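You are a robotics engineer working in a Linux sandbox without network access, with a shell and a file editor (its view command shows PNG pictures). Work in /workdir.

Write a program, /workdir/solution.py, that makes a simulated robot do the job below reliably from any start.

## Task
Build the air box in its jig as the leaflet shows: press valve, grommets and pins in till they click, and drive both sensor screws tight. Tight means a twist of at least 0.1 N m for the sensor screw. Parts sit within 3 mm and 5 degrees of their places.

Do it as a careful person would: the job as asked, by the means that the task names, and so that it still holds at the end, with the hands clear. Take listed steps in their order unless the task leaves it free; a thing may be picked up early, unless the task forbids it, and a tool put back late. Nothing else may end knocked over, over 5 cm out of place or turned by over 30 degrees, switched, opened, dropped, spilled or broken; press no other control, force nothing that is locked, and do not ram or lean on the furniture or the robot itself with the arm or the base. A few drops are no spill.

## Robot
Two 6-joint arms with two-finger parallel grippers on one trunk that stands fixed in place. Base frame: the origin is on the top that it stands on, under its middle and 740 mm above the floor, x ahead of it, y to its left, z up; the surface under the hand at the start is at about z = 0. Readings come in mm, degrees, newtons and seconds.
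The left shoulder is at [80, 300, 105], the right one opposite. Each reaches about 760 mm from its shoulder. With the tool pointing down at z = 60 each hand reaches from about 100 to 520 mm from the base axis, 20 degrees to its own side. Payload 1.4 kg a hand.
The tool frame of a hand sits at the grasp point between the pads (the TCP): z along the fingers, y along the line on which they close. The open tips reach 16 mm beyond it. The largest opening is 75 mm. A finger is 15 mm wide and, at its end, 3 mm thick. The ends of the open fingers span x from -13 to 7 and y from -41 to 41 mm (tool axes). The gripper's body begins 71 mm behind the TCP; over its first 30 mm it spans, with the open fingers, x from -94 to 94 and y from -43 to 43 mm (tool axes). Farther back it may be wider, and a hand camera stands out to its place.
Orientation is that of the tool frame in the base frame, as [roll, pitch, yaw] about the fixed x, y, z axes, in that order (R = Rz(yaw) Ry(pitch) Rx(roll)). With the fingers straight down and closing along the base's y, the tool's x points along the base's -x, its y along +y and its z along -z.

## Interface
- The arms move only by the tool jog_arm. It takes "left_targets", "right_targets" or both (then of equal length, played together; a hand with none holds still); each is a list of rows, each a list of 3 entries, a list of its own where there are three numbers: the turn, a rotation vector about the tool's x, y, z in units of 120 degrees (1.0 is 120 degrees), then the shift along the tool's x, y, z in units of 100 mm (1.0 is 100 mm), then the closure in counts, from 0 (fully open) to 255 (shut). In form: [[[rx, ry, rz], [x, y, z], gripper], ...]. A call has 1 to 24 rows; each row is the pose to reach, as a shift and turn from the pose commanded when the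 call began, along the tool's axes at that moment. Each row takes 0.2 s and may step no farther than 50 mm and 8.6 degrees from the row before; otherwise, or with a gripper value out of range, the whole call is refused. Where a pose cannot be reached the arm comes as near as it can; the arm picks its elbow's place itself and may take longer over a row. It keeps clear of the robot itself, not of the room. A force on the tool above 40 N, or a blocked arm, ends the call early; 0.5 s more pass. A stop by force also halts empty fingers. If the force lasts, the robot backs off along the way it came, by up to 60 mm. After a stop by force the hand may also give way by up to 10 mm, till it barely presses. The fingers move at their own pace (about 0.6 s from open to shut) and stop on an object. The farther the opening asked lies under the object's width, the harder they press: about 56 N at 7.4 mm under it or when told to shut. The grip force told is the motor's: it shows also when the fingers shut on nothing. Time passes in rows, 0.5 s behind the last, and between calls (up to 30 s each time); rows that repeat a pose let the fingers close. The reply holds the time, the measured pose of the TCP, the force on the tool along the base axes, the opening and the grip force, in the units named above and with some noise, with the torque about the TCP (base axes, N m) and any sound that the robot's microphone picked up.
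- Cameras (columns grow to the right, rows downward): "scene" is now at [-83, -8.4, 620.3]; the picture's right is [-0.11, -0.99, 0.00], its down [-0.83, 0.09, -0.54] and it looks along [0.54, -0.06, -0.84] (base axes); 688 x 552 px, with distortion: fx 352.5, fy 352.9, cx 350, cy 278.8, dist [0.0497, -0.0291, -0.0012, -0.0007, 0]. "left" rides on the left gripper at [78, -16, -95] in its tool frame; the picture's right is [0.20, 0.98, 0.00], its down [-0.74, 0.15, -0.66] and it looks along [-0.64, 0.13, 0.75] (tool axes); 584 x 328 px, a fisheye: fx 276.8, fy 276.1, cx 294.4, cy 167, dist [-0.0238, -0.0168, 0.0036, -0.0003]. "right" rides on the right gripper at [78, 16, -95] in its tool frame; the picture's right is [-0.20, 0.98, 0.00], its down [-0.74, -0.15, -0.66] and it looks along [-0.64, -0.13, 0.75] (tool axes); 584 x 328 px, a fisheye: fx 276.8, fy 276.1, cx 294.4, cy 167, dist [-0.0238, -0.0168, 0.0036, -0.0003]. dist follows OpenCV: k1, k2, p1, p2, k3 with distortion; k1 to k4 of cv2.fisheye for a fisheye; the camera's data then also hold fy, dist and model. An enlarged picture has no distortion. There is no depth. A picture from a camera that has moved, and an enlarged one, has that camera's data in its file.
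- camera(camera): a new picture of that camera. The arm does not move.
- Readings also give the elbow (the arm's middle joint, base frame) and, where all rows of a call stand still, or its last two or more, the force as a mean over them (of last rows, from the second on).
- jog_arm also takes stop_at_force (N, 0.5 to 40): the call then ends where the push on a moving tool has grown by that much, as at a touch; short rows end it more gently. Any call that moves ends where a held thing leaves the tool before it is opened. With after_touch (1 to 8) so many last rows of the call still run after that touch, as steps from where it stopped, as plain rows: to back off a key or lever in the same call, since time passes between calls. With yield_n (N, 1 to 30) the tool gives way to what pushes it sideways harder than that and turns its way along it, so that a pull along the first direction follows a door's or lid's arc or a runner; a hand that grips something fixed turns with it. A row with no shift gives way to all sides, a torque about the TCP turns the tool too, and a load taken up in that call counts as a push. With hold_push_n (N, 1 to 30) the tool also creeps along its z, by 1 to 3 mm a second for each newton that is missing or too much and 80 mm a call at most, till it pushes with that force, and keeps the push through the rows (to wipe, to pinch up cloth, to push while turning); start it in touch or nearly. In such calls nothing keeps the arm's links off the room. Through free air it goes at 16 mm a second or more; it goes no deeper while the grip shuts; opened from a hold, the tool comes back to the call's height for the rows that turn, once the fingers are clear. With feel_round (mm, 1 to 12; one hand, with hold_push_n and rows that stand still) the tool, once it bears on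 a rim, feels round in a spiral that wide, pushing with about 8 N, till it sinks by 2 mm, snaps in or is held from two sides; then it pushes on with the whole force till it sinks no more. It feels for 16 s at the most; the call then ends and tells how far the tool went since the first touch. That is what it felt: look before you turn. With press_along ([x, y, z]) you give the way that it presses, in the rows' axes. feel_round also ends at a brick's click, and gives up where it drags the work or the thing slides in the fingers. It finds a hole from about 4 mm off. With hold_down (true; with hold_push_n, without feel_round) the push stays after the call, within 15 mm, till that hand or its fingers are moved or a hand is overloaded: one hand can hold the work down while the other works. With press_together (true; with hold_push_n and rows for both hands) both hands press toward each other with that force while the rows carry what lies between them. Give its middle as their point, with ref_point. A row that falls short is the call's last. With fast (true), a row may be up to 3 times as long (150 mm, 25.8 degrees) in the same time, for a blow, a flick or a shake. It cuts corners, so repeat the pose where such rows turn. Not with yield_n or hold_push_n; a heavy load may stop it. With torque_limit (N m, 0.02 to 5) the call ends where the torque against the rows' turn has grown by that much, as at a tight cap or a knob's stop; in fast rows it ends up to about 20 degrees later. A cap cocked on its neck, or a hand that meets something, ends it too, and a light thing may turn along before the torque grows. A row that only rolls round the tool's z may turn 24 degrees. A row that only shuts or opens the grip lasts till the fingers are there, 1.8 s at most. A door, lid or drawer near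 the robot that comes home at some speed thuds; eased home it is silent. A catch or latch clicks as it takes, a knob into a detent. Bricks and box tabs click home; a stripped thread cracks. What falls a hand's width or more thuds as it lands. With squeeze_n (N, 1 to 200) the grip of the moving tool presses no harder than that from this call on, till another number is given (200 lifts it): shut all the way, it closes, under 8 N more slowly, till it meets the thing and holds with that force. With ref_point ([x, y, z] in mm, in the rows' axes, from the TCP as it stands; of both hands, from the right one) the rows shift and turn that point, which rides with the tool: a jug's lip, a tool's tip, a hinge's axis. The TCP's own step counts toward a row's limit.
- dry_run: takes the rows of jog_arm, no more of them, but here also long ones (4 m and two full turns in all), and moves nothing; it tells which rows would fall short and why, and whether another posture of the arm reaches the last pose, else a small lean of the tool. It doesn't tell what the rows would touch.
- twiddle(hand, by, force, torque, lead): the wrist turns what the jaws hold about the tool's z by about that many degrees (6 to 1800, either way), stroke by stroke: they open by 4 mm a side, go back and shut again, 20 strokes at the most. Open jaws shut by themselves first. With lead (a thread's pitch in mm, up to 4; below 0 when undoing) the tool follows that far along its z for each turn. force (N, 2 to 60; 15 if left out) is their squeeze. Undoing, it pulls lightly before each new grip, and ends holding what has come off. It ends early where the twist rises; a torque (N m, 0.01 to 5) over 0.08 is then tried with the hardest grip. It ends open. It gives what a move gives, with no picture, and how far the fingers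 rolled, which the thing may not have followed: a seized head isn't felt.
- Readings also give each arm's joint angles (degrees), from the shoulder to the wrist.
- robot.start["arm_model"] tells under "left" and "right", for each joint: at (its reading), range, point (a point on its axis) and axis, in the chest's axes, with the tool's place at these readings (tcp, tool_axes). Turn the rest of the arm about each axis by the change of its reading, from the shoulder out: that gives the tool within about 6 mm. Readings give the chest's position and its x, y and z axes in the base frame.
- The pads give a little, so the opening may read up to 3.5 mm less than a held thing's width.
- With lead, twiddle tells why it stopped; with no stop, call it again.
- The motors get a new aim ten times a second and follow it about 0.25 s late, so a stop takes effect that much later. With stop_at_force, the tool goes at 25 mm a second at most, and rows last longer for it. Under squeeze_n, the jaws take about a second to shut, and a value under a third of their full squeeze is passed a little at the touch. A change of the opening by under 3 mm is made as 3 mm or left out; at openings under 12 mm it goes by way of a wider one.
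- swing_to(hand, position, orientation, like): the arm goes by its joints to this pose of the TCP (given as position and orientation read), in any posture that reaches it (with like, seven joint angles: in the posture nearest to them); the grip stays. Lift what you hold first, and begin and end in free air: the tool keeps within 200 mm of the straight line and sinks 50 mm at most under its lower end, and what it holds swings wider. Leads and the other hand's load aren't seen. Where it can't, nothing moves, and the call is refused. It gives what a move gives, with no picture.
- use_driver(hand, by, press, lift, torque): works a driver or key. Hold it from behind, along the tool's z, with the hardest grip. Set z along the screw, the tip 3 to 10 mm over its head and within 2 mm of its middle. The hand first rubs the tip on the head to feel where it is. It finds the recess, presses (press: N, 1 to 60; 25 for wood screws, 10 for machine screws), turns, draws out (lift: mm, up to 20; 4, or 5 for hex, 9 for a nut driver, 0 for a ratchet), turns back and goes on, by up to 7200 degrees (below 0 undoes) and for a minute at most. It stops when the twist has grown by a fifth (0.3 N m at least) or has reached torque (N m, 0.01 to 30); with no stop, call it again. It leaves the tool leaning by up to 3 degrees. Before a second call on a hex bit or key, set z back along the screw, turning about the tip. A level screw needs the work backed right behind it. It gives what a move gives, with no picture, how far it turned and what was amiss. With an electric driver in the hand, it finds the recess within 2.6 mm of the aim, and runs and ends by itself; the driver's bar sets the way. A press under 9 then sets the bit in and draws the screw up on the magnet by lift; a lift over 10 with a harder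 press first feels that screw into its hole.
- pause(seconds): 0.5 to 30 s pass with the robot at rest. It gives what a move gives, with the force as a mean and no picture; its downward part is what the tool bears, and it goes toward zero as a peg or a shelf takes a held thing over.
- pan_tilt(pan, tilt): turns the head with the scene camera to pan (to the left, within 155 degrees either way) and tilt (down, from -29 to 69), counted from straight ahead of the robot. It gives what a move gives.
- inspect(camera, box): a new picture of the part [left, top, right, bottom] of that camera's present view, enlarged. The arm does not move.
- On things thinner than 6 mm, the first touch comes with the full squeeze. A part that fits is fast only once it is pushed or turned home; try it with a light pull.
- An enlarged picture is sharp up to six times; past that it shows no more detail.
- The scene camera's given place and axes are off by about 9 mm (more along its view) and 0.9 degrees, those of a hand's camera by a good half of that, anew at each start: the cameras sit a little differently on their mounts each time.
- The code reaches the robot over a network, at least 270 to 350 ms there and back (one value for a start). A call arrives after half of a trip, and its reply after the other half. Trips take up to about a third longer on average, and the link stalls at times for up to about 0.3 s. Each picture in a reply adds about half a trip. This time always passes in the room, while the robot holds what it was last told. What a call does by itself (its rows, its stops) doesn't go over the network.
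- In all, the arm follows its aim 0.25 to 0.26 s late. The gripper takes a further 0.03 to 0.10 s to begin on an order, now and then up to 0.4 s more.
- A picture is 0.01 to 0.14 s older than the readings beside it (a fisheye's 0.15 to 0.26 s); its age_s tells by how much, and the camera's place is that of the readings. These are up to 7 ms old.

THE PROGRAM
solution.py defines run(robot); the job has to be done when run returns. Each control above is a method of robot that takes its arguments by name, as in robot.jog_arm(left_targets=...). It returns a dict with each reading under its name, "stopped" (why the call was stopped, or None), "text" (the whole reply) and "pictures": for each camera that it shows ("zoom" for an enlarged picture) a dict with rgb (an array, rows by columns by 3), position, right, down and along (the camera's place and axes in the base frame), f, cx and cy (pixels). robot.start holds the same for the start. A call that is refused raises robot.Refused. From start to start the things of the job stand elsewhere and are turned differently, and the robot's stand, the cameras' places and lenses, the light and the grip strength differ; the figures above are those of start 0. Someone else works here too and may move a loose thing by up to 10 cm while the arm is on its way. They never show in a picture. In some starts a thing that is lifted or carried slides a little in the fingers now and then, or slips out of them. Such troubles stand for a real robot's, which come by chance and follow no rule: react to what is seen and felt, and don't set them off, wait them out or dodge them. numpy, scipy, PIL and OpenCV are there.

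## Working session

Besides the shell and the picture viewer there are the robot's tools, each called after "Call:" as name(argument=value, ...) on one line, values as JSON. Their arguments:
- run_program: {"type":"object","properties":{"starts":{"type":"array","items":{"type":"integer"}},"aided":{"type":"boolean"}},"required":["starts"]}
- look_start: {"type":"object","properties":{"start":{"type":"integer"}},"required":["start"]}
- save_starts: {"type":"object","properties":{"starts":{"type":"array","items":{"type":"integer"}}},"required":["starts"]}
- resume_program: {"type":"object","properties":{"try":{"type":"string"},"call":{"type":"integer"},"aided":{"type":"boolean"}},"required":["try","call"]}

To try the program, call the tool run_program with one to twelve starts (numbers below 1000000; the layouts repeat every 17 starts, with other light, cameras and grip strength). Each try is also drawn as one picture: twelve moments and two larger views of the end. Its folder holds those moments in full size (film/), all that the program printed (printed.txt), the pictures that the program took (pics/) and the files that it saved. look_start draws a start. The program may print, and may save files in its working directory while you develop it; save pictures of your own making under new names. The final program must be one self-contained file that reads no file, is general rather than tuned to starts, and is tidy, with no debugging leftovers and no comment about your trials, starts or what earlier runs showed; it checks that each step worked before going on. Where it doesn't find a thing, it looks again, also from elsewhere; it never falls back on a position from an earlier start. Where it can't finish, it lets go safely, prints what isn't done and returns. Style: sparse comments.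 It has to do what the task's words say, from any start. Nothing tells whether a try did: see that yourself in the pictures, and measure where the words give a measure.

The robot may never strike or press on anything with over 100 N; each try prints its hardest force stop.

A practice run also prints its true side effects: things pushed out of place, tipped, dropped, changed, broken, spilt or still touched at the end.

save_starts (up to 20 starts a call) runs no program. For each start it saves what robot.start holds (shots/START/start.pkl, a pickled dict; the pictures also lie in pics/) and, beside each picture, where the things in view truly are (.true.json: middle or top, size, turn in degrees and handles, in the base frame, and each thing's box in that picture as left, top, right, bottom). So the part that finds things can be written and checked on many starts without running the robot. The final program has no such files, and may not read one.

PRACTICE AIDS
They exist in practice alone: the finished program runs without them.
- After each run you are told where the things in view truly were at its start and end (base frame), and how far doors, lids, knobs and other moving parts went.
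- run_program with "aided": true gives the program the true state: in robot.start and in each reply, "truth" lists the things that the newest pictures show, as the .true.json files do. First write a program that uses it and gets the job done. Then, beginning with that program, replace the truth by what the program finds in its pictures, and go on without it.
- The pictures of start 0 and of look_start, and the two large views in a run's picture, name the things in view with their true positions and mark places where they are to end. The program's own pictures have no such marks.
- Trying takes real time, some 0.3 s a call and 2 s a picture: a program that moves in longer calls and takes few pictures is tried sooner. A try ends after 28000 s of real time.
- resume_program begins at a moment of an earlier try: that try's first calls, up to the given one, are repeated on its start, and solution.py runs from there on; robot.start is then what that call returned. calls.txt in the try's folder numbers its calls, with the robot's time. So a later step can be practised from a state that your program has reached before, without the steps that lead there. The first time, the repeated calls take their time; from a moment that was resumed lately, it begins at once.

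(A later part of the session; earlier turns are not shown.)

```bash
cd /workdir && cat src/d_vision.py src/e_arm.py
```

```text
# ---------------------------------------------------------------- matching shapes in pictures

BINS = 8


class View:
    """An undistorted picture and the pose T of its camera."""

    def __init__(self, picture, T):
        self.rgb, self.T, self.cov = picture['rgb'], T, None
        self.f, self.c = picture['f'], np.array([picture['cx'], picture['cy']]) - .5
        self.size = np.array(self.rgb.shape[1::-1])
        self.tones = cv2.GaussianBlur(255 * (self.rgb.astype(np.float32) / 255) ** .7, (0, 0), .8)
        grain = np.abs(self.tones[:, 2:] - self.tones[:, :-2])[::4, ::4]
        self.noise = max(1., 1.5 * float(np.median(norm(grain, axis=2))))
        self.maps = {}

    def project(self, points):
        p = apply(inv(self.T), points)
        return self.f * p[..., :2] / np.maximum(p[..., 2:], 1e-3) + self.c

    def inside(self, pixels, border=3):
        return np.all((pixels > border) & (pixels < self.size - 1 - border), -1)

    def ground(self, pixels, height=0.):
        """Where the rays through these pixels meet a level plane."""
        p = (np.asarray(pixels, float) - self.c) / self.f
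        rays = np.concatenate([p, np.ones_like(p[..., :1])], -1) @ self.T[:3, :3].T
        return self.T[:3, 3] + rays * (height - self.T[2, 3]) / np.minimum(rays[..., 2:], -1e-3)

    def scale(self, point):
        """Pixels per mm at a point."""
        return self.f / max(apply(inv(self.T), point)[2], 1.)

    def hidden(self, points, things):
        out = np.zeros(len(points), bool)
        for thing in things:
            back = inv(thing.T)
            out |= thing.shape.hides(apply(back, self.T[:3, 3]), apply(back, points))
        return out

    def visible(self, thing, others=(), most=500, border=3):
        """The edge points of a thing that should show, and their tangents, in its own frame."""
        points, tangents = thing.shape.edges(apply(inv(thing.T), self.T[:3, 3]))
        world = apply(thing.T, points)
        keep = np.nonzero(self.inside(self.project(world), border))[0]
        if len(keep) > 2 * most:
            keep = keep[np.linspace(0, len(keep) - 1, 2 * most).astype(int)]
        keep = keep[~self.hidden(world[keep], [thing] + [o for o in others if o is not thing])]
        return points[keep], tangents[keep]

    def normals(self, points, tangents):
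        pixels = self.project(points)
        along = unit(self.project(points + .1 * tangents) - pixels)
        return pixels, along[..., ::-1] * [-1, 1]

    def nearest_edges(self, pixels, normals, sigma):
        """The offset along each normal to the likeliest edge of the picture, and its strength."""
        reach = int(2.5 * sigma + 3)
        steps = np.arange(-reach, reach + 1.)
        line = pixels[:, None] + normals[:, None] * steps[:, None]
        strips = [cv2.remap(self.tones, (line + k * normals[:, None, ::-1] * [1, -1]).astype(np.float32), None,
                            cv2.INTER_LINEAR, borderMode=cv2.BORDER_REPLICATE) for k in (-1.5, 0, 1.5)]
        mean = sum(strips) / 3
        slope = norm(mean[:, 2:] - mean[:, :-2], axis=2)
        skew = norm(strips[2] - strips[0], axis=2)[:, 2:-2]
        a, b, c = slope[:, :-2], slope[:, 1:-1], slope[:, 2:]
        offsets = steps[2:-2] + np.clip(.5 * (a - c) / np.minimum(a - 2 * b + c, -1e-6), -.5, .5)
        strength = np.clip(b - self.noise - .6 * skew, 0, None) * ((b >= a) & (b > c))
        strength /= strength + 3 * self.noise + 4
        best = np.argmax(strength * np.exp(-.5 * (offsets / sigma) ** 2), 1)
        rows = np.arange(len(pixels))
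        return offsets[rows, best], strength[rows, best]

    def edge_maps(self, blur):
        """For each edge direction, how near each pixel is to such an edge."""
        if 0 not in self.maps:
            gx, gy = (cv2.Sobel(self.tones, cv2.CV_32F, *d, scale=.25) for d in ((1, 0), (0, 1)))
            xx, yy, xy = (np.sum(a * b, 2) for a, b in ((gx, gx), (gy, gy), (gx, gy)))
            size, turn = np.sqrt(xx + yy), .5 * np.arctan2(2 * xy, xx - yy)
            thin = cv2.Canny((8 * size * np.cos(turn)).astype(np.int16), (8 * size * np.sin(turn)).astype(np.int16),
                             8 * (2 * self.noise + 1), 8 * (3.5 * self.noise + 3), L2gradient=True) > 0
            close = [np.abs((turn / math.pi * BINS - k + BINS / 2) % BINS - BINS / 2) < .9 for k in range(BINS)]
            self.maps[0] = np.array([cv2.distanceTransform((~(thin & c)).astype(np.uint8), cv2.DIST_L2, 3)
                                     for c in close])
        if blur not in self.maps:
            near = np.exp(-.5 * np.minimum(self.maps[0] / blur, 9) ** 2)
            clutter = np.array([cv2.blur(m, (int(8 * blur) + 9,) * 2) for m in near])
            self.maps[blur] = near - .7 * clutter
        return self.maps[blur]

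    def scores(self, points, tangents, shifts, blur, in_pixels=False):
        """How well these edges match after each of the shifts."""
        if len(points) < 8:
            return np.zeros(len(shifts))
        pixels, normals = self.normals(points, tangents)
        bins = np.round(np.arctan2(normals[:, 1], normals[:, 0]) / math.pi * BINS).astype(int) % BINS
        moved = pixels + shifts[:, None] if in_pixels else self.project(points + shifts[:, None])
        u, v = np.moveaxis(np.clip(np.round(moved), 0, self.size - 1).astype(int), -1, 0)
        seen = self.inside(moved, 1)
        return (self.edge_maps(blur)[bins, v, u] * seen).sum(1) / np.maximum(seen.sum(1), .6 * len(points))

    def support(self, thing, others=(), within=1.5):
        """The share of a thing's visible edges that the picture bears out, and how many points that is of."""
        points, tangents = self.visible(thing, others)
        if len(points) < 8:
            return 0., len(points)
        offsets, strength = self.nearest_edges(
            *self.normals(apply(thing.T, points), tangents @ thing.T[:3, :3].T), within)
        return float(np.mean(np.minimum(1, 2.5 * strength) * (np.abs(offsets) < within))), len(points)


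def grid(reach, step):
    n = max(1, math.ceil(reach / step))
    g = np.array(list(itertools.product(np.arange(-n, n + 1) * step, repeat=2)), float)
    return g[norm(g, axis=1) <= reach + step / 2]


def edge_rows(view, thing, points, tangents, sigma):
    """Weighted residuals of a thing's edges, and how they change with a shift of each point."""
    world = apply(thing.T, points)
    pixels, normals = view.normals(world, tangents @ thing.T[:3, :3].T)
    offsets, strength = view.nearest_edges(pixels, normals, sigma)
    p = apply(inv(view.T), world)
    rate = np.c_[normals, -np.sum(normals * p[:, :2], 1) / p[:, 2]] * view.f / p[:, 2:] @ view.T[:3, :3].T
    gap = max(thing.shape.step * view.scale(world.mean(0)), 1.)
    weight = strength / (1 + (offsets / (.6 * sigma)) ** 2) ** 2 * min(1., gap / 12) / (.5 + .1 * sigma ** 2)
    return world, rate, offsets, weight


def refine(pairs, free, others=(), sigmas=(5, 3, 3, 1.5, 1.5, 1), means=None):
    """Moves the free views and things so that each (view, thing) pair agrees; gives the joint covariance."""
    start = means or [x.T for x in free]
    prior = np.zeros((6 * len(free),) * 2)
    for k, x in enumerate(free):
        prior[6 * k:6 * k + 6, 6 * k:6 * k + 6] = np.linalg.inv(x.cov + 1e-8 * np.eye(6))
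    H = prior
    for n, sigma in enumerate(sigmas):
        if n in (0, len(sigmas) // 2):
            edges = [view.visible(thing, others) for view, thing in pairs]
        H, g = prior.copy(), prior @ np.concatenate([between(x.T, T) for x, T in zip(free, start)])
        for (view, thing), (points, tangents) in zip(pairs, edges):
            if len(points) < 5:
                continue
            world, rate, offsets, weight = edge_rows(view, thing, points, tangents, sigma)
            J = np.zeros((len(points), len(H)))
            for k, x in enumerate(free):
                sign = (x is thing) - (x is view)
                if sign:
                    J[:, 6 * k:6 * k + 6] = sign * np.c_[rate, np.cross(world - x.T[:3, 3], rate) * DEG]
            H += J.T @ (J * weight[:, None])
            g += J.T @ (weight * offsets)
        for x, d in zip(free, np.linalg.solve(H, g).reshape(-1, 6)):
            x.T = nudged(x.T, d)
    return np.linalg.inv(H)


def search(view, thing, others, reach, turns=(0,), keep=1, frame=None):
    """The best matching poses of a thing, as (score, pose), among shifts in a frame's plane and turns about its z.

    Without a frame, the shifts are level and the turns are about the thing's middle.
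    """
    start, found = thing.T, []
    frame = pose(thing.middle) if frame is None else frame
    scale = view.scale(thing.middle)
    step = max(2.5 / scale, reach / 10)
    shifts = grid(reach, step) @ frame[:3, :2].T
    for turn in turns:
        thing.T = frame @ pose(R=rz(turn)) @ inv(frame) @ start
        points, tangents = view.visible(thing, others, 150, -int(reach * scale))
        scores = view.scores(apply(thing.T, points), tangents @ thing.T[:3, :3].T, shifts, max(2, round(.7 * step * scale)))
        scores -= .02 * norm(shifts, axis=1) / reach
        found.append((scores.max(), shifted(thing.T, shifts[scores.argmax()])))
    thing.T = start
    return sorted(found, key=lambda c: -c[0])[:keep]


def aim_view(view, things, others, reach, rolls=(0,)):
    """Turns a view's camera so that known things fall on their edges; reach is in degrees."""
    pixels = reach * DEG * view.f
    step = max(3., pixels / 14)
    shifts, start, found = grid(pixels, step), view.T, []
    parts = [(t, *view.visible(t, others, 250, -int(pixels))) for t in things]
    points = np.vstack([apply(t.T, p) for t, p, _ in parts])
    tangents = np.vstack([u @ t.T[:3, :3].T for t, _, u in parts])
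    if len(points) < 20:
        return 0.
    stride = 1 + len(points) // 400
    centre = np.r_[(view.size / 2 - view.c) / view.f, 1]
    for roll in rolls:
        view.T = start @ pose(R=rot(unit(centre) * roll))
        scores = view.scores(points[::stride], tangents[::stride], shifts, max(2, round(.7 * step)), True)
        moved = centre + np.r_[shifts[scores.argmax()] / view.f, 0]
        found.append((scores.max(), view.T @ pose(R=turn_onto(moved, centre))))
    score, view.T = max(found, key=lambda c: c[0])
    return score


# ---------------------------------------------------------------- the arms

LOW, HIGH = np.array([-148, -88, 2, -88, -88, -118.]), np.array([148, 118, 175, 88, 88, 118.])
FOREARM, TOOL = np.array([-60, 0, 245.]), np.array([44, 0, 166.3])
STIFFNESS = np.array([80, 80, 80, 10, 10, 10.])
FRICTION = np.array([.4, 1, .8, .7, .55, .5])
PLAY = np.array([.14, .05, .02, .05, .05, .05])
OPEN = 75.
SUBSETS = [used for n in range(1, 7) for used in itertools.combinations(range(6), n)]


def hinge(axis, angles, offset):
    """Poses that are shifted by offset and then turned about one of their axes."""
    T = np.zeros(np.shape(angles) + (4, 4))
    i, j = (axis + 1) % 3, (axis + 2) % 3
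    T[..., axis, axis] = T[..., 3, 3] = 1
    T[..., i, i] = T[..., j, j] = np.cos(angles * DEG)
    T[..., j, i] = np.sin(angles * DEG)
    T[..., i, j] = -T[..., j, i]
    T[..., :3, 3] = offset
    return T


def links(side, q):
    """The frames at the six joints and at the tool, for any number of joint vectors."""
    a, b, c, d, e, f = np.moveaxis(np.asarray(q, float), -1, 0)
    steps = [hinge(2, a, (60, 300 * side, 105.1)), hinge(1, b, (20, 0, 0)), hinge(1, c, (0, 0, 264)),
             hinge(1, d, FOREARM), hinge(0, -e, (0, 0, 74)), hinge(2, f, (0, 0, 0)), pose(TOOL)]
    return list(itertools.accumulate(steps, np.matmul))


def solve(side, T):
    """Joint angles for any number of tool poses; nan where out of reach."""
    R = T[..., :3, :3]
    wrist = T[..., :3, 3] - R @ TOOL - (60, 300 * side, 105.1)
    a = np.arctan2(wrist[..., 1], wrist[..., 0])
    cos, sin = np.cos(a)[..., None], np.sin(a)[..., None]
    ahead, across = cos * R[..., 0, :] + sin * R[..., 1, :], cos * R[..., 1, :] - sin * R[..., 0, :]
    e = np.arcsin(np.clip(across[..., 2], -1, 1))
    f = np.arctan2(across[..., 0], across[..., 1])
    pitch = np.arctan2(ahead[..., 2], R[..., 2, 2])
    r = np.hypot(wrist[..., 0], wrist[..., 1]) - 20 - 74 * np.sin(pitch)
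    z = wrist[..., 2] - 74 * np.cos(pitch)
    length = norm(FOREARM)
    k = (r * r + z * z - 264 ** 2 - length ** 2) / (2 * 264 * length)
    bend = np.arccos(np.where(np.abs(k) < 1, k, np.nan))
    b = np.arctan2(r, z) - np.arctan2(length * np.sin(bend), 264 + length * k)
    c = bend - math.atan2(FOREARM[0], FOREARM[2])
    return wrap(np.stack([a, b, c, pitch - b - c, e, f], -1) / DEG)


def leeway(q):
    """How far the joints are from their stops and the elbow from being straight."""
    room = np.minimum(np.minimum(q - LOW, HIGH - q).min(-1), np.minimum(q[..., 2] - 26, 82 - np.abs(q[..., 4])))
    return np.nan_to_num(room, nan=-99.)


def jacobian(frames, point):
    """The nudge of a point on the tool for a degree at each joint."""
    axes = np.stack([sign * F[..., :3, k] for F, k, sign in zip(frames, (2, 1, 1, 1, 0, 2), (1, 1, 1, 1, -1, 1))], -2)
    arms = np.stack([point - F[..., :3, 3] for F in frames[:6]], -2)
    return np.swapaxes(np.concatenate([np.cross(axes, arms) * DEG, axes], -1), -1, -2)


def wind_up(frames, force, point):
    """How much farther the joints must be sent for a point of the tool to push with this force."""
    return force @ jacobian(frames, point)[..., :3, :] / (1000 * DEG * DEG * STIFFNESS)


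def carried(lever):
    """Turns a nudge about one point into the same nudge about a point this far off."""
    M = np.eye(6)
    M[:3, 3:] = np.cross(np.eye(3), lever).T * DEG
    return M


def holding_torques(frames):
    masses = [(1.5, 2, (0, 0, 0)), (1., 2, FOREARM / 2), (.45, 3, (0, 0, 10)), (.4, 5, (0, 0, 35)), (.9, 6, (-25, 0, -95))]
    torques = np.zeros(6)
    for k, (mass, link, point) in enumerate(masses):
        point = (frames[1][:3, 3] + frames[2][:3, 3]) / 2 if k == 0 else apply(frames[link], point)
        torques[:k + 2] -= (9.81e-3 * mass / DEG * jacobian(frames, point)[2])[:k + 2]
    return torques


def tool_pose(reply, name):
    return pose(reply[name + '_position'], Rotation.from_euler('xyz', reply[name + '_orientation'], degrees=True).as_matrix())


def rows_for(moves, openings):
    """Rows for the robot, with turns that go on past half a turn without a jump."""
    rows, turn = [], np.zeros(3)
    for move, opening in zip(moves, openings):
        v = rotvec(move)
        turn = min(v, v - 360 * unit(v), key=lambda x: norm(x - turn))
        rows.append([(turn / 120).tolist(), (move[:3, 3] / 100).tolist(), round(255 * (1 - np.clip(opening / OPEN, 0, 1)))])
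    return rows


def camera_pose(picture):
    axes = np.column_stack([picture['right'], picture['down'], picture['along']])
    return pose(picture['position'], Rotation.from_matrix(axes).as_matrix())


class Setback(Exception):
    """A step failed in a way that a new look may mend."""


class Stopped(Setback):
    """A move ended early."""


class Arm:
    """One arm: its readings, a filter for where it truly is, and moves that allow for its soft joints.

    The filter holds joint offsets, give under the arm's weight, a nudge of the base, a nudge of the tool
    in its own axes, and what is left over near the present posture.
    """
    OFFSETS, GIVE, BASE, MOUNT, LOCAL = slice(0, 6), slice(6, 10), slice(10, 16), slice(16, 22), slice(22, 28)
    LEFT_OVER = np.array([.7, .7, .7, .15, .15, .15])

    def __init__(self, robot, name):
        self.robot, self.name, self.side = robot, name, 1 if name == 'left' else -1
        self.x = np.zeros(28)
        self.x[self.GIVE] = .06, .03, .22, .3
        self.P = np.diag(np.square(np.r_[.7, .5, .5, 2, 2.5, 2.5, .06, .06, .15, .2, 7, 7, 2, .4, .6, .7,
                                         1.2, .6, 1.2, .5, .5, .5, self.LEFT_OVER]))
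        self.lens = robot.start['pictures'][name]
        self.eye = self.given_eye = inv(tool_pose(robot.start, name)) @ camera_pose(self.lens)
        self.q, self.way = None, np.zeros(6)
        self.drag, self.drag_cov = np.c_[np.zeros(6), FRICTION], np.array([np.diag([.25, .2]) ** 2] * 6)
        self.held, self.calibrated, self.in_step = None, False, False
        self.opening, self.sounds, self.refused = OPEN, '', []
        self.read(robot.start)
        self.aim = self.q.copy()

    def read(self, reply):
        j = reply[self.name + '_joint angles']
        self.track(np.array([-self.side * j[0], j[1], j[3], j[4], self.side * (j[5] - 90), -self.side * j[6]]),
                   tool_pose(reply, self.name))
        self.width, self.force = reply[self.name + '_width'], np.array(reply[self.name + '_contact_force'])

    def track(self, q, T):
        """Takes the joint readings q, made finer by the tool's pose as read."""
        frames = links(self.side, q)
        J = jacobian(frames, T[:3, 3]) / np.array([[.1]] * 3 + [[.05]] * 3)
        q = q + np.linalg.solve(J.T @ J + 400 * np.eye(6), J.T @ (between(frames[-1], T) / ([.1] * 3 + [.05] * 3)))
        if self.q is not None:
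            self.way = np.clip(self.way + (q - self.q) / .15, -1, 1)
            keep = np.ones(28)
            keep[self.LOCAL] = math.exp(-norm((q - self.q) * [2, 2, 2, 1, 1, .5]) / 120)
            self.x *= keep
            self.P *= np.outer(keep, keep)
            self.P[self.LOCAL, self.LOCAL] += np.diag(self.LEFT_OVER ** 2 * (1 - keep[-1] ** 2))
        self.q = q

    def model(self, q, way=0.):
        """The true tool pose at these readings, and how it changes with the filter's state."""
        torques = holding_torques(links(self.side, q))[1:5]
        frames = links(self.side, q + self.x[self.OFFSETS] + np.r_[0, self.x[self.GIVE] * torques, 0] - PLAY * way)
        foot = pose(frames[0][:3, 3])
        T = nudged(foot, self.x[self.BASE]) @ inv(foot) @ frames[-1] @ nudged(np.eye(4), self.x[self.MOUNT])
        J = jacobian(frames, frames[-1][:3, 3])
        return nudged(T, self.x[self.LOCAL]), np.hstack(
            [J, J[:, 1:5] * torques, carried(T[:3, 3] - foot[:3, 3]), np.kron(np.eye(2), T[:3, :3]), np.eye(6)])

    @property
    def T(self):
        return self.model(self.q, self.way)[0]

    @property
    def offsets(self):
        """About what must be added to the readings to give the joints' true angles."""
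        return self.x[self.OFFSETS] + np.r_[0, self.x[self.GIVE] * (5, 4, .3, 0), 0]

    @property
    def ends(self):
        """What must go before and after a pose of the nominal arm to give the true one."""
        foot = pose((60, 300 * self.side, 105))
        return nudged(foot, self.x[self.BASE]) @ inv(foot), nudged(np.eye(4), self.x[self.MOUNT])

    def frames(self, q):
        """Nearly the true frames of the joints and the tool, for any number of readings."""
        base, mount = self.ends
        *frames, tool = links(self.side, q + self.offsets)
        return [base @ frame for frame in frames] + [base @ tool @ mount]

    def reach(self, T):
        """Nearly the readings for any number of true tool poses."""
        base, mount = self.ends
        return solve(self.side, inv(base) @ T @ inv(mount)) - self.offsets

    def joints(self, T, way=0.):
        """The readings at which the tool is truly at T."""
        q = rough = self.reach(T)
        for _ in range(3):
            if not np.isnan(q).any():
                q = q + rough - self.reach(self.model(q, way)[0])
        return q

    def camera(self):
        """The camera's pose, its covariance, and how it changes with the filter's state."""
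        T, J = self.model(self.q, self.way)
        J = carried(T[:3, :3] @ self.eye[:3, 3]) @ J
        return T @ self.eye, J @ self.P @ J.T, J

    def picture(self, centre, radius=math.inf):
        """A view from the hand's camera that takes in a ball, or as much round its middle as there is."""
        p, size = apply(inv(self.camera()[0]), centre), np.array(self.lens['rgb'].shape[1::-1])
        half = np.clip(self.lens['f'] * radius / norm(p), size[0] / 12, size[1] / 2)
        middle = (self.lens['cx'], self.lens['cy']) + self.lens['f'] * angle(p, UP) * DEG * unit(p[:2])
        middle = np.clip(middle, half + (50, 0), size - half - (50, 0))
        zoom = self.robot.inspect(camera=self.name, box=np.r_[middle - half, middle + half].tolist())['pictures']['zoom']
        T = camera_pose(zoom) @ inv(self.given_eye)
        if norm(between(links(self.side, self.q)[-1], T)) > .4:
            self.track(solve(self.side, T), T)
        T, cov, _ = self.camera()
        view = View(zoom, T)
        view.cov = cov
        return view

    def learn(self, seen, cov):
        """Takes in a camera pose that was fitted with camera() as its prior."""
        T, prior, J = self.camera()
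        gain = self.P @ J.T @ np.linalg.inv(prior)
        self.x += gain @ between(T, seen)
        self.P += gain @ (cov - prior) @ gain.T

    def call(self, control, **arguments):
        reply = getattr(self.robot, control)(**arguments)
        self.read(reply)
        self.sounds += ''.join(line for line in reply['text'].splitlines() if line.startswith('heard'))
        if reply['stopped'] or 'out of reach' in reply['text']:
            self.aim, self.in_step = self.q.copy(), False
            self.drag_cov[:, 0, 0] += 1
            raise Stopped(reply['stopped'] or 'out of reach')

    def play(self, aims, openings=None, **options):
        """Sends the joints through these aims, one for each row, with more rows where a step is too long."""
        rows, last = [], self.aim
        for aim, opening in zip(aims, openings or [self.opening] * len(aims)):
            aim = np.clip(aim, LOW + .3, HIGH - .3)
            for n in itertools.count(1):
                path = np.linspace(last, aim, n + 1)
                poses = links(self.side, path)[-1]
                if all(norm(d[:3]) < 46 and norm(d[3:]) < 8.3 for d in map(between, poses, poses[1:])):
                    break
            rows += [(q, T, opening) for q, T in zip(path[1:], poses[1:])]
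            last = aim
        for first in range(0, len(rows), 24):
            path, poses, widths = zip(*rows[first:first + 24])
            targets = rows_for(inv(links(self.side, self.aim)[-1]) @ np.array(poses), widths)
            self.aim, self.opening = path[-1], widths[-1]
            self.call('jog_arm', **{self.name + '_targets': targets}, **options)

    def check(self, path, opening):
        """Asks whether the robot's own guard lets these postures pass, and remembers the first that it doesn't."""
        rows = rows_for(inv(links(self.side, self.aim)[-1]) @ links(self.side, path)[-1], [opening] * len(path))
        short = re.search(r'row (\d+): the arm would meet', self.robot.dry_run(**{self.name + '_targets': rows})['text'])
        if short:
            self.refused.append(path[int(short[1]) - 1])
            raise Setback('the arm would meet the robot')

    def swing(self, q):
        """A move to a pose given outright, which also tells again what the motors' aim is."""
        T = links(self.side, q)[-1]
        self.aim, self.in_step, self.drag[:, 0] = q.copy(), True, 0
        self.call('swing_to', hand=self.name, position=T[:3, 3].tolist(),
                  orientation=Rotation.from_matrix(T[:3, :3]).as_euler('xyz', degrees=True).tolist())

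    def fingers(self, opening, **options):
        self.play([self.aim], [opening], **options)

    def lag(self, way):
        """How far the aim must lead each joint for it to move this way."""
        return self.drag[:, 0] + way * self.drag[:, 1]

    def steer(self, path, rest=2, free=True, push=0., opening=None):
        """Follows joint readings, a row for each, then rests. Without a push, it ends with the joints at ease."""
        before, path = self.q, np.array(path)
        steps = np.diff(np.vstack([before, path]), axis=0)
        ways, way = [], np.zeros(6)
        for step in steps[::-1]:
            way = np.where(np.abs(step) > .03, np.sign(step), way)
            ways.insert(0, way)
        for k in range(1, len(ways)):
            ways[k] = np.where(ways[k] == 0, ways[k - 1], ways[k])
        aims = [q + self.lag(way) + push for q, way in zip(path, ways)]
        last = aims[-1]
        aims += [last] * rest + ([] if np.any(push) else [path[-1] + self.lag(0)])
        self.play(aims, None if opening is None else [opening] * len(aims))
        travel = np.abs(steps).sum(0)
        self.drag_cov += np.minimum(travel.max() / 25, 1) * np.diag([.2, .06]) ** 2 + np.diag([.04, .02]) ** 2
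        for j in np.nonzero(ways[-1] * free)[0]:
            h = np.array([1, ways[-1][j]])
            gain = self.drag_cov[j] @ h / (h @ self.drag_cov[j] @ h + (.08 + .01 * min(travel.max(), 15)) ** 2)
            self.drag[j] += gain * np.clip(last[j] - self.q[j] - h @ self.drag[j], -1, 1)
            self.drag_cov[j] -= np.outer(gain, h @ self.drag_cov[j])
            self.way[j] = ways[-1][j]

    def line(self, T, step=12., **options):
        """A straight move of the tool, from where it is."""
        start, d = self.T, between(self.T, T)
        n = math.ceil(max(norm(d[:3]) / step, norm(d[3:]) / 6, 1))
        way = np.clip((self.joints(T) - self.q) / .15 + self.way, -1, 1)
        path = np.array([self.joints(nudged(start, d * k / n), way) for k in range(1, n + 1)])
        if np.isnan(path).any():
            raise Stopped('out of reach')
        self.steer(np.where(np.abs(path - self.q).max(0) < .12, self.q, path), **options)

    def settle(self, T, point=(1, 0, 12), weights=None, within=.5, tries=5):
        """Brings a point of the tool to its place at T with as few joints as will do; gives what it is still off by.

        A joint cannot slide by less than a few tenths of a degree, so it backs off and comes again.
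        """
        weights = np.diag([1, 1, 1, .25, .25, .25]) if weights is None else weights
        for attempt in range(tries + 1):
            here = self.T @ pose(point)
            d = weights @ between(here, T @ pose(point))
            if attempt == tries or norm(d) < within:
                return norm(d)
            J = weights @ jacobian(self.frames(self.q), here[:3, 3])
            options = []
            for used in map(list, SUBSETS):
                step = np.zeros(6)
                step[used] = np.linalg.solve(J[:, used].T @ J[:, used] + .01 * np.eye(len(used)), J[:, used].T @ d)
                options.append((norm(np.r_[J @ step - d, .13 * J[:, used].ravel()]) + .02 * len(used), step, used))
            _, step, used = min(options, key=lambda o: o[0])
            way = np.zeros(6)
            way[used] = np.where(np.abs(step) > .45, np.sign(step), np.where(self.way < 0, -1, 1))[used]
            goal = self.q + step + PLAY * (way - self.way) * np.abs(way)
            back = np.where((goal - self.q) * way > .45, self.q, goal - .55 * way)
            self.steer([back] * 2 * bool(np.any(back != self.q)) + [goal])
```

```bash
cd /workdir && cat src/f_plan.py src/g_find.py src/i_job.py
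```

```text
# ---------------------------------------------------------------- grips

TIP = np.array([[6.5, 0, 15.5], [-4, 0, 15.5], [-7.5, 0, 12]])
PAD = np.array([1., 0, 8])
HEADS = {'valve': (11, 10, 2), 'grommet': (14.5, 10, 2), 'pin': (8, 13, 2.5), 'screw': (5.4, 4.1, -4)}
SLACK = {'screw': 9, 'housing': 16, 'filter': 16, 'cover': 16}


class Grips:
    """Tool poses in a part's frame with their widths and costs, and the turns that leave the part the same."""

    def __init__(self, grips, turns=(0,)):
        self.poses, self.widths, self.costs = map(np.array, zip(*grips))
        self.angles, self.turns = turns, np.array([pose(R=rz(a)) for a in turns])


def head_grips(radius, height, floor):
    """Grips across a round head from all angles, with the tips clear of the table and of the seat."""
    grips = []
    for lean in np.arange(-175, 181, 5):
        R = ry(180 + lean)
        tool = np.array([0, 0, height / 2]) - R @ PAD
        tips = tool + TIP @ R.T
        side = np.sign(R[0, 2])
        tool[0] -= side * max(0, (side * tips[:, 0]).max() - radius + min(2, .15 * radius))
        tool[2] += max(0, floor - tips[:, 2].min()) * (abs(lean) < 70)
        tool[2] -= max(0, tips[:, 2].max() - height + 2) * (abs(lean) > 110)
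        grips.append((pose(tool, R), 2 * radius, 0.))
    return Grips(grips, np.arange(0, 360, 15))


def side_grips(centre, width, turn, floor, most, cost=0., depths=(0,)):
    """Grips that close level across a place, leaning by up to most either way, with the tips above floor."""
    grips = []
    for flip, lean, depth in itertools.product((0, 180), np.arange(-most, most + 1, 7.5), depths):
        R = rz(turn + flip) @ ry(180 + lean)
        tool = centre - R @ (PAD - depth * UP)
        tool[2] += max(0, floor - (tool + TIP @ R.T)[:, 2].min())
        grips.append((pose(tool, R), width, cost - .1 * depth))
    return grips


GRIPS = {kind: head_grips(*head) for kind, head in HEADS.items()}
GRIPS['housing'] = Grips(
    [g for a in (-1, 1) for g in side_grips(np.array([0, 65.8 * a, 60]), 3.6, 0, 57, 30)
     + side_grips(np.array([96.5 * a, 0, 60]), 3.2, 90, 57, 30, 3)] + side_grips(np.array([0, 83, 26]), 38, 90, 10, 7.5, 4))
GRIPS['filter'] = Grips(side_grips(np.array([0, 0, 46]), 12, 0, 41, 30)
                        + side_grips(np.array([0, 0, 46]), 50, 90, 41, 37.5, 1), (0, 180))
GRIPS['cover'] = Grips(side_grips(np.array([-6, 0, 50]), 36, 0, 42, 37.5) + side_grips(np.array([54, 0, 65]), 44, 90, 59, 37.5, 1.5))
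GRIPS['sensor'] = Grips(side_grips(np.array([0, 0, 14]), 23.2, 90, 7, 90, 0, (0, -5))
                        + side_grips(np.array([0, -6.2, 14]), 34.5, 0, 7, 90, 1, (0, -5)))


def opening_for(kind, width):
    return np.minimum(width + SLACK.get(kind, 12), OPEN)


def resting(kind, R):
    """A part turned by R, standing on a level plane with its middle over the origin."""
    shape = SHAPES[kind]
    return pose(np.r_[-(R @ shape.middle)[:2], -(shape.corners @ R[2]).min()], R)


def stable_turns(shape, centre):
    faces = np.unique(ConvexHull(shape.corners).equations.round(3), axis=0)
    feet = centre - faces[:, :3] * (faces @ np.r_[centre, 1])[:, None]
    downs = faces[(feet @ faces[:, :3].T + faces[:, 3]).max(1) < .2, :3]
    return [turn_onto(down + [1e-6, 0, 0], -UP) for down in downs]


RESTS = {kind: [resting(kind, R) for R in turns] for kind, turns in dict(
    housing=[rz(0)], filter=[rz(0)], cover=[rz(0)], sensor=stable_turns(SHAPES['sensor'], np.array([0, -1, 7.])),
    valve=map(ry, (0, 180, 90, 64)), grommet=map(ry, (0, 180, 90, 66)), pin=map(ry, (90, 180)),
    screw=map(ry, (78, 180))).items()}

# ---------------------------------------------------------------- room to move

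MARGINS, GAPS = (1, 4, 10, 25), np.array([0, 2, 5, 40])
RISE = pose(UP) - pose()
CORNER, CELLS = np.array([-400, -1100]), np.array([1400, 2200])


def hand_outline():
    """Points on the shut hand and wrist as x, y, z, the finger that carries them and their class of margin."""
    points = []
    for z in np.r_[15.5, 12:-13:-4, -20:-61:-8]:
        back, front, thick = (np.interp(-z, -FINGER[:, 0], FINGER[:, k]) for k in (1, 2, 3))
        points += [(x, side * y, z, side, int(z < -15)) for x in np.linspace(back, front, 2 + (z > 15) + 2 * (z < -15))
                   for y in (0, thick) for side in (-1, 1)]
    points += [(x, y, z, 0, 2) for x in np.linspace(-94, 12, 6) for y in np.linspace(-43, 43, 5) for z in (-66, -95)]
    points += [(x, y, z, 0, 2) for x, z in ((35, -85), (55, -85), (78, -90), (95, -88), (106, -108), (95, -128))
               for y in (-34, -11, 11, 34)]
    points += [(30 * math.cos(t) - 44, 30 * math.sin(t), z, 0, 2) for t in np.arange(8) * math.pi / 4
               for z in (-115, -140, -165)]
    return np.array(points)


HAND = hand_outline()


def relief(thing):
    """The heights of a thing on the grid of cells, as its first cell and a patch."""
    corners = apply(thing.T, thing.shape.corners)
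    first = np.floor(corners[:, :2].min(0)).astype(int) - 1
    patch = np.zeros(np.ceil(corners[:, :2].max(0)).astype(int) + 2 - first, np.float32)
    for planes, ball in zip(thing.shape.planes, thing.shape.balls):
        normals = planes[:, :3] @ thing.T[:3, :3].T
        ends, rise = planes[:, 3] + normals @ thing.T[:3, 3] + .3, np.where(np.abs(normals[:, 2]) < 1e-5, 1e-5, normals[:, 2])
        centre = apply(thing.T, ball[:3])[:2] - first
        (x0, y0), (x1, y1) = np.maximum(centre - ball[3] - 1, 0).astype(int), np.minimum(centre + ball[3] + 2, patch.shape).astype(int)
        x, y = np.ogrid[x0 + first[0]:x1 + first[0], y0 + first[1]:y1 + first[1]]
        z = ((ends - normals[:, 0] * x[..., None]) - normals[:, 1] * y[..., None]) / rise
        top, bottom = z[..., rise > 0].min(-1), z[..., rise < 0].max(-1)
        patch[x0:x1, y0:y1] = np.maximum(patch[x0:x1, y0:y1], np.where(top >= bottom, top - .3, 0))
    return first - CORNER, patch


class Ground:
    """How high things stand on the bench, widened by each of the margins."""

    def __init__(self, things, unknown):
        self.heights = unknown.copy()
        for thing in things:
            if thing.relief is None or norm(between(thing.relief[0], thing.T)) > .3:
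                thing.relief = thing.T, *relief(thing)
            _, (x, y), patch = thing.relief
            if min(x, y) >= 0 and np.all(np.add((x, y), patch.shape) <= CELLS):
                area = self.heights[x:x + patch.shape[0], y:y + patch.shape[1]]
                np.maximum(area, patch, out=area)
        self.maps = np.array([cv2.dilate(self.heights, np.ones((2 * m + 1,) * 2)) for m in MARGINS])

    def height(self, points, margin=0):
        x, y = np.moveaxis(np.clip(np.round(points[..., :2]).astype(int) - CORNER, 0, CELLS - 1), -1, 0)
        return self.maps[margin, x, y]

    def clearance(self, arm, q, opening, load=None, wide=False):
        """How far the arm at each of these readings is from touching the bench or itself."""
        frames = arm.frames(q)
        tool = frames[-1]
        hand = HAND[:, :3] + np.multiply.outer(np.outer(np.broadcast_to(opening, len(q)) / 2, HAND[:, 3]), (0, 1, 0))
        classes = HAND[:, 4].astype(int)
        if load is not None:
            hand = np.concatenate([hand, np.broadcast_to(load, (len(q), *load.shape))], 1)
            classes = np.r_[classes, np.zeros(len(load), int)]
        points = hand @ tool[:, :3, :3].transpose(0, 2, 1) + tool[:, None, :3, 3]
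        gaps = points[..., 2] - self.height(points, 3 if wide else classes) - GAPS[classes]
        elbow, wrist, knuckle = (frame[:, None, :3, 3] for frame in frames[2:5])
        limbs = np.concatenate([elbow, (elbow + wrist) / 2, wrist, knuckle], 1)
        out = np.minimum(gaps.min(1), (limbs[..., 2] - self.height(limbs, 3) - GAPS[3]).min(1))
        return np.minimum(out, crowding(arm, q) - 50)


def crowding(arm, q):
    """How near the hand comes to the middle of the arm's own links, its foot or the pole."""
    frames = arm.frames(q)
    points = HAND[HAND[:, 2] > -130, :3][::3] @ frames[-1][:, :3, :3].transpose(0, 2, 1) + frames[-1][:, None, :3, 3]
    foot, shoulder, elbow, wrist = (frame[:, None, :3, 3] for frame in frames[:4])
    out = norm(points[..., :2], axis=-1).min(1) + 12
    for a, b in ((foot * (1, 1, 0), foot), (shoulder, elbow), (elbow, wrist)):
        t = np.clip(np.sum((points - a) * (b - a), -1) / np.sum((b - a) ** 2, -1), 0, 1)
        out = np.minimum(out, norm(points - a - t[..., None] * (b - a), axis=-1).min(1))
    for posture in arm.refused:
        out[norm((q - posture) * (1, 1, 1, .7, .7, .4), axis=1) < 7] = 0
    return out


def climb(arm, q, heights):
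    """Postures above q, leaning outward and drawn in as far as the wrist needs."""
    T, (out, axis) = arm.frames(q)[-1], rz(q[0]).T[:2]
    changes = sorted(itertools.product(range(0, 70, 2), (0, 15, 30, 60, 90)), key=lambda c: c[0] + c[1])
    poses = np.array([pose(T[:3, 3] - pull * out, rot(-lean * axis) @ T[:3, :3]) for lean, pull in changes])
    postures = [q]
    for height in heights:
        options = arm.reach(poses + height * RISE)
        options = options[leeway(options) > min(5, leeway(q) - .1)]
        postures.append(options[0] if len(options) else postures[-1])
    return postures


def resample(corners, step):
    """Joint angles along a chain of postures, about a step of the hand apart, and the way gone at each."""
    corners = np.array(corners)
    way = np.r_[0, np.cumsum(1e-6 + norm(np.diff(corners, axis=0) * (7, 7, 6, 5, 5, 4.5), axis=1))]
    at = step(way[-1]) if callable(step) else np.linspace(0, way[-1], int(way[-1] / step) + 2)
    return np.array([np.interp(at, way, c) for c in corners.T]).T, at


def route(arm, start, goal, ground, opening, load):
    """A chain of postures that stays well clear of everything once it has left its ends, or None."""
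    heights = (15, 30, 50, 75, 105, 140, 180, 230)
    up, down = climb(arm, start, heights), climb(arm, goal, heights)
    ends = np.minimum(ground.clearance(arm, np.array([start, goal]), opening, load), 0) - .5
    middle = np.array([0, -5, 85, 65, 0, 0.])
    chains = [up[:a + 1] + down[b::-1] for a in range(len(up)) for b in range(len(down))]
    chains += [up[:a + 1] + [np.r_[start[0], middle[1:]], np.r_[goal[0], middle[1:]]] + down[a::-1] for a in (3, 5, 8)]
    for chain in sorted(chains, key=lambda c: resample(c, 1e3)[1][-1]):
        path, _ = resample(chain, 14)
        tips = arm.frames(path)[-1][:, :3, 3]
        aside = np.minimum(*(norm((tips - end) * (1, 1, .05), axis=1) for end in tips[[0, -1]]))
        wide = ground.clearance(arm, path, opening, load, True)
        if np.all((wide > np.minimum(30, .3 * aside)) | (aside < 40)) and np.all(
                ground.clearance(arm, path, opening, load) >= ends.min() + np.minimum(.4 * aside, 15)):
            return chain


def grip_costs(arm, kind, T, ground, push=0., lift=30., grips=None, slack=0.):
    """What each grip, in each of the part's turns, costs with the part at T; inf where it can't be had."""
    grips = grips or GRIPS[kind]
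    tools = T @ grips.turns[None] @ grips.poses[:, None]
    costs = np.full(tools.shape[:2], np.inf)
    k, s = np.nonzero((tools[..., 2, 2] < -.1) & (np.abs(tools[..., 2, 1]) < .45))
    tools = tools[k, s]
    q = arm.reach(tools)
    room = np.minimum(leeway(q), leeway(arm.reach(tools + lift * RISE)) + 2)
    if push:
        room = np.minimum(room, leeway(q + wind_up(arm.frames(q), -push * UP, tools[:, :3, 3])) + 2)
    keep = room > 3
    if keep.any():
        k, s, q, room, tools = (x[keep] for x in (k, s, q, room, tools))
        gap = ground.clearance(arm, q, opening_for(kind, grips.widths[k]))
        lean = np.arccos(np.clip(-tools[:, 2, 2], -1, 1)) / DEG
        costs[k, s] = np.where(gap < -slack, np.inf, grips.costs[k] / 2 + (lean / 35) ** 2 + 40 * tools[:, 2, 1] ** 2
                               + 8 / room + .5 / (.3 + np.maximum(gap, 0)) - np.minimum(gap, 0)
                               + np.maximum(110 - crowding(arm, q), 0) / 8)
    return costs


def cheapest_way(arms, kind, start, goals, stops, ground):
    """The legs (arm, grip, where to) that bring a part to one of its goals, by way of stops if need be.

    A goal is (pose, push, lift); a stop is (pose at which it is let go, pose in which it comes to rest).
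    """
    def costs(T, *how):
        return np.concatenate([grip_costs(arm, kind, T, ground, *how).min(1) + arm.handicap for arm in arms])

    leave, enter = [costs(start)], [np.inf]
    finish = np.array([costs(*goal) for goal in goals])
    best = [(0., [])]
    for extra in ([], stops):
        for release, rest in extra:
            enter.append(costs(release))
            leave.append(costs(rest) if np.isfinite(enter[-1]).any() else enter[-1])
            best.append((np.inf, []))
        for _ in range(3 * bool(extra)):
            reached = np.array([total + c for (total, _), c in zip(best, leave)])
            for n in range(1, len(best)):
                i, k = np.unravel_index(np.argmin(reached + enter[n]), reached.shape)
                if reached[i, k] + enter[n][k] + 6 < best[n][0]:
                    best[n] = reached[i, k] + enter[n][k] + 6, best[i][1] + [(k, extra[n - 1][0])]
        totals = np.array([total + c for (total, _), c in zip(best, leave)])[:, None] + finish
        i, g, k = np.unravel_index(np.argmin(totals), totals.shape)
        if totals[i, g, k] < 12 or extra is stops:
            break
    if not np.isfinite(totals[i, g, k]):
        return None
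    count = len(GRIPS[kind].poses)
    return totals[i, g, k], [(arms[k // count], k % count, T) for k, T in best[i][1] + [(k, goals[g][0])]]


def free_spots(ground, mat, radius, arms, keep_off, most=7):
    """Bare places on the mat where the arms work well, spread out, the roomiest first."""
    step = 4
    free = (mat[::step, ::step] & (ground.maps[1, ::step, ::step] < 1)).astype(np.uint8)
    room = step * cv2.distanceTransform(free, cv2.DIST_L2, 5)
    tall = step * cv2.distanceTransform((ground.maps[1, ::step, ::step] < 30).astype(np.uint8), cv2.DIST_L2, 5)
    cells = np.argwhere(room > radius + 14)
    spots, room, tall = cells * step + CORNER, room[tuple(cells.T)], tall[tuple(cells.T)]
    reach = np.array([norm(spots - (60, 300 * arm.side), axis=1) for arm in arms])
    merit = np.minimum(room - radius, 50) + .5 * np.minimum(tall, 120) + .6 * np.minimum(norm(spots - keep_off, axis=1), 230)
    chosen = []
    for zone in itertools.islice(itertools.cycle([reach.max(0)] + list(reach)), most):
        value = merit - np.maximum(np.abs(zone - 290) - 50, 0)
        if len(value) and value.max() > 0:
            chosen.append(spots[value.argmax()])
            merit = merit - 3 * np.maximum(90 - norm(spots - chosen[-1], axis=1), 0)
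    return chosen


def stops_for(kind, spots):
    """Where a part may be set down on its way, as (pose when let go, pose at rest)."""
    yaws = range(0, 360, 45)
    if kind in ('valve', 'grommet'):
        poses = [(ry(0), ry(0))] + [(rz(yaw) @ ry(tilt), rz(yaw) @ ry(90)) for yaw in yaws for tilt in (90, 102)]
    elif kind in HEADS:
        poses = [(rz(yaw) @ RESTS[kind][0][:3, :3],) * 2 for yaw in yaws]
    else:
        poses = [(rz(yaw) @ R,) * 2 for yaw in yaws for R in [rx(0), rx(-90)][:1 + (kind == 'sensor')]]
    return [tuple(shifted(resting(kind, R), (*spot, 0)) for R in pair) for spot in spots for pair in poses]


# ---------------------------------------------------------------- what is on the bench

PLATES, LARGE = ('jig', 'rack', 'stand'), ('housing', 'filter', 'cover')


def arm_base(side):
    s = Shape(20)
    s.lathe((60, 300 * side, 0), [(52, 0), (52, 140)])
    return Thing(s.done(), pose(), 'base')


class Bench:
    def __init__(self, robot):
        self.robot = robot
        self.things = [Thing(SHAPES['pole'], pose(), 'pole'), arm_base(1), arm_base(-1)]
        self.unknown, self.mat = np.zeros(CELLS, np.float32), np.zeros(CELLS, bool)

    def all(self, *kinds):
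        return [t for t in self.things if t.kind in kinds]

    def one(self, kind):
        return self.all(kind)[0]

    def ground(self, *without):
        return Ground([t for t in self.things if t not in without], self.unknown)


# ---------------------------------------------------------------- the job

class Job:
    def __init__(self, robot):
        self.bench = Bench(robot)
        self.hands = [Hand(robot, name, self.bench) for name in ('left', 'right')]

    def use(self, hand):
        """Clears the bench for this hand; tells whether it was ready for work."""
        for other in self.hands:
            other.handicap = float(other is not hand)
            if other is not hand:
                other.park()
        if hand.calibrated:
            return True
        hand.calibrate()
        return False

    def stops(self, part, ground):
        spots = free_spots(ground, self.bench.mat, part.shape.radius, self.hands, self.bench.one('jig').T[:2, 3])
        return stops_for(part.kind, spots)

    def fetch(self, part, goals):
        """Takes a part up so that it can go to one of the goals; gives the hand and that goal's pose."""
        for _ in range(8):
            ground = self.bench.ground(part)
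            way = cheapest_way(self.hands, part.kind, part.T, goals(ground), self.stops(part, ground), ground)
            if way is None:
                raise Setback(f'no way to bring the {part.kind} to its place')
            (hand, k, T), *later = way[1]
            if self.use(hand):
                hand.pick(part, k)
                if not later:
                    return hand, T
                hand.set_down(T)
                hand.see_part(part)
        raise Setback(f'the {part.kind} does not come to lie as needed')

    def clear_jig(self):
        jig = self.bench.one('jig')
        for part in self.bench.all(*HEADS, 'sensor'):
            if np.all(np.abs(apply(inv(jig.T), part.middle)[:2]) < (160, 100)):
                hand, T = self.fetch(part, lambda ground: [
                    (release, 0, 30) for release, rest in self.stops(part, ground) if np.allclose(release, rest)])
                hand.set_down(T)
```

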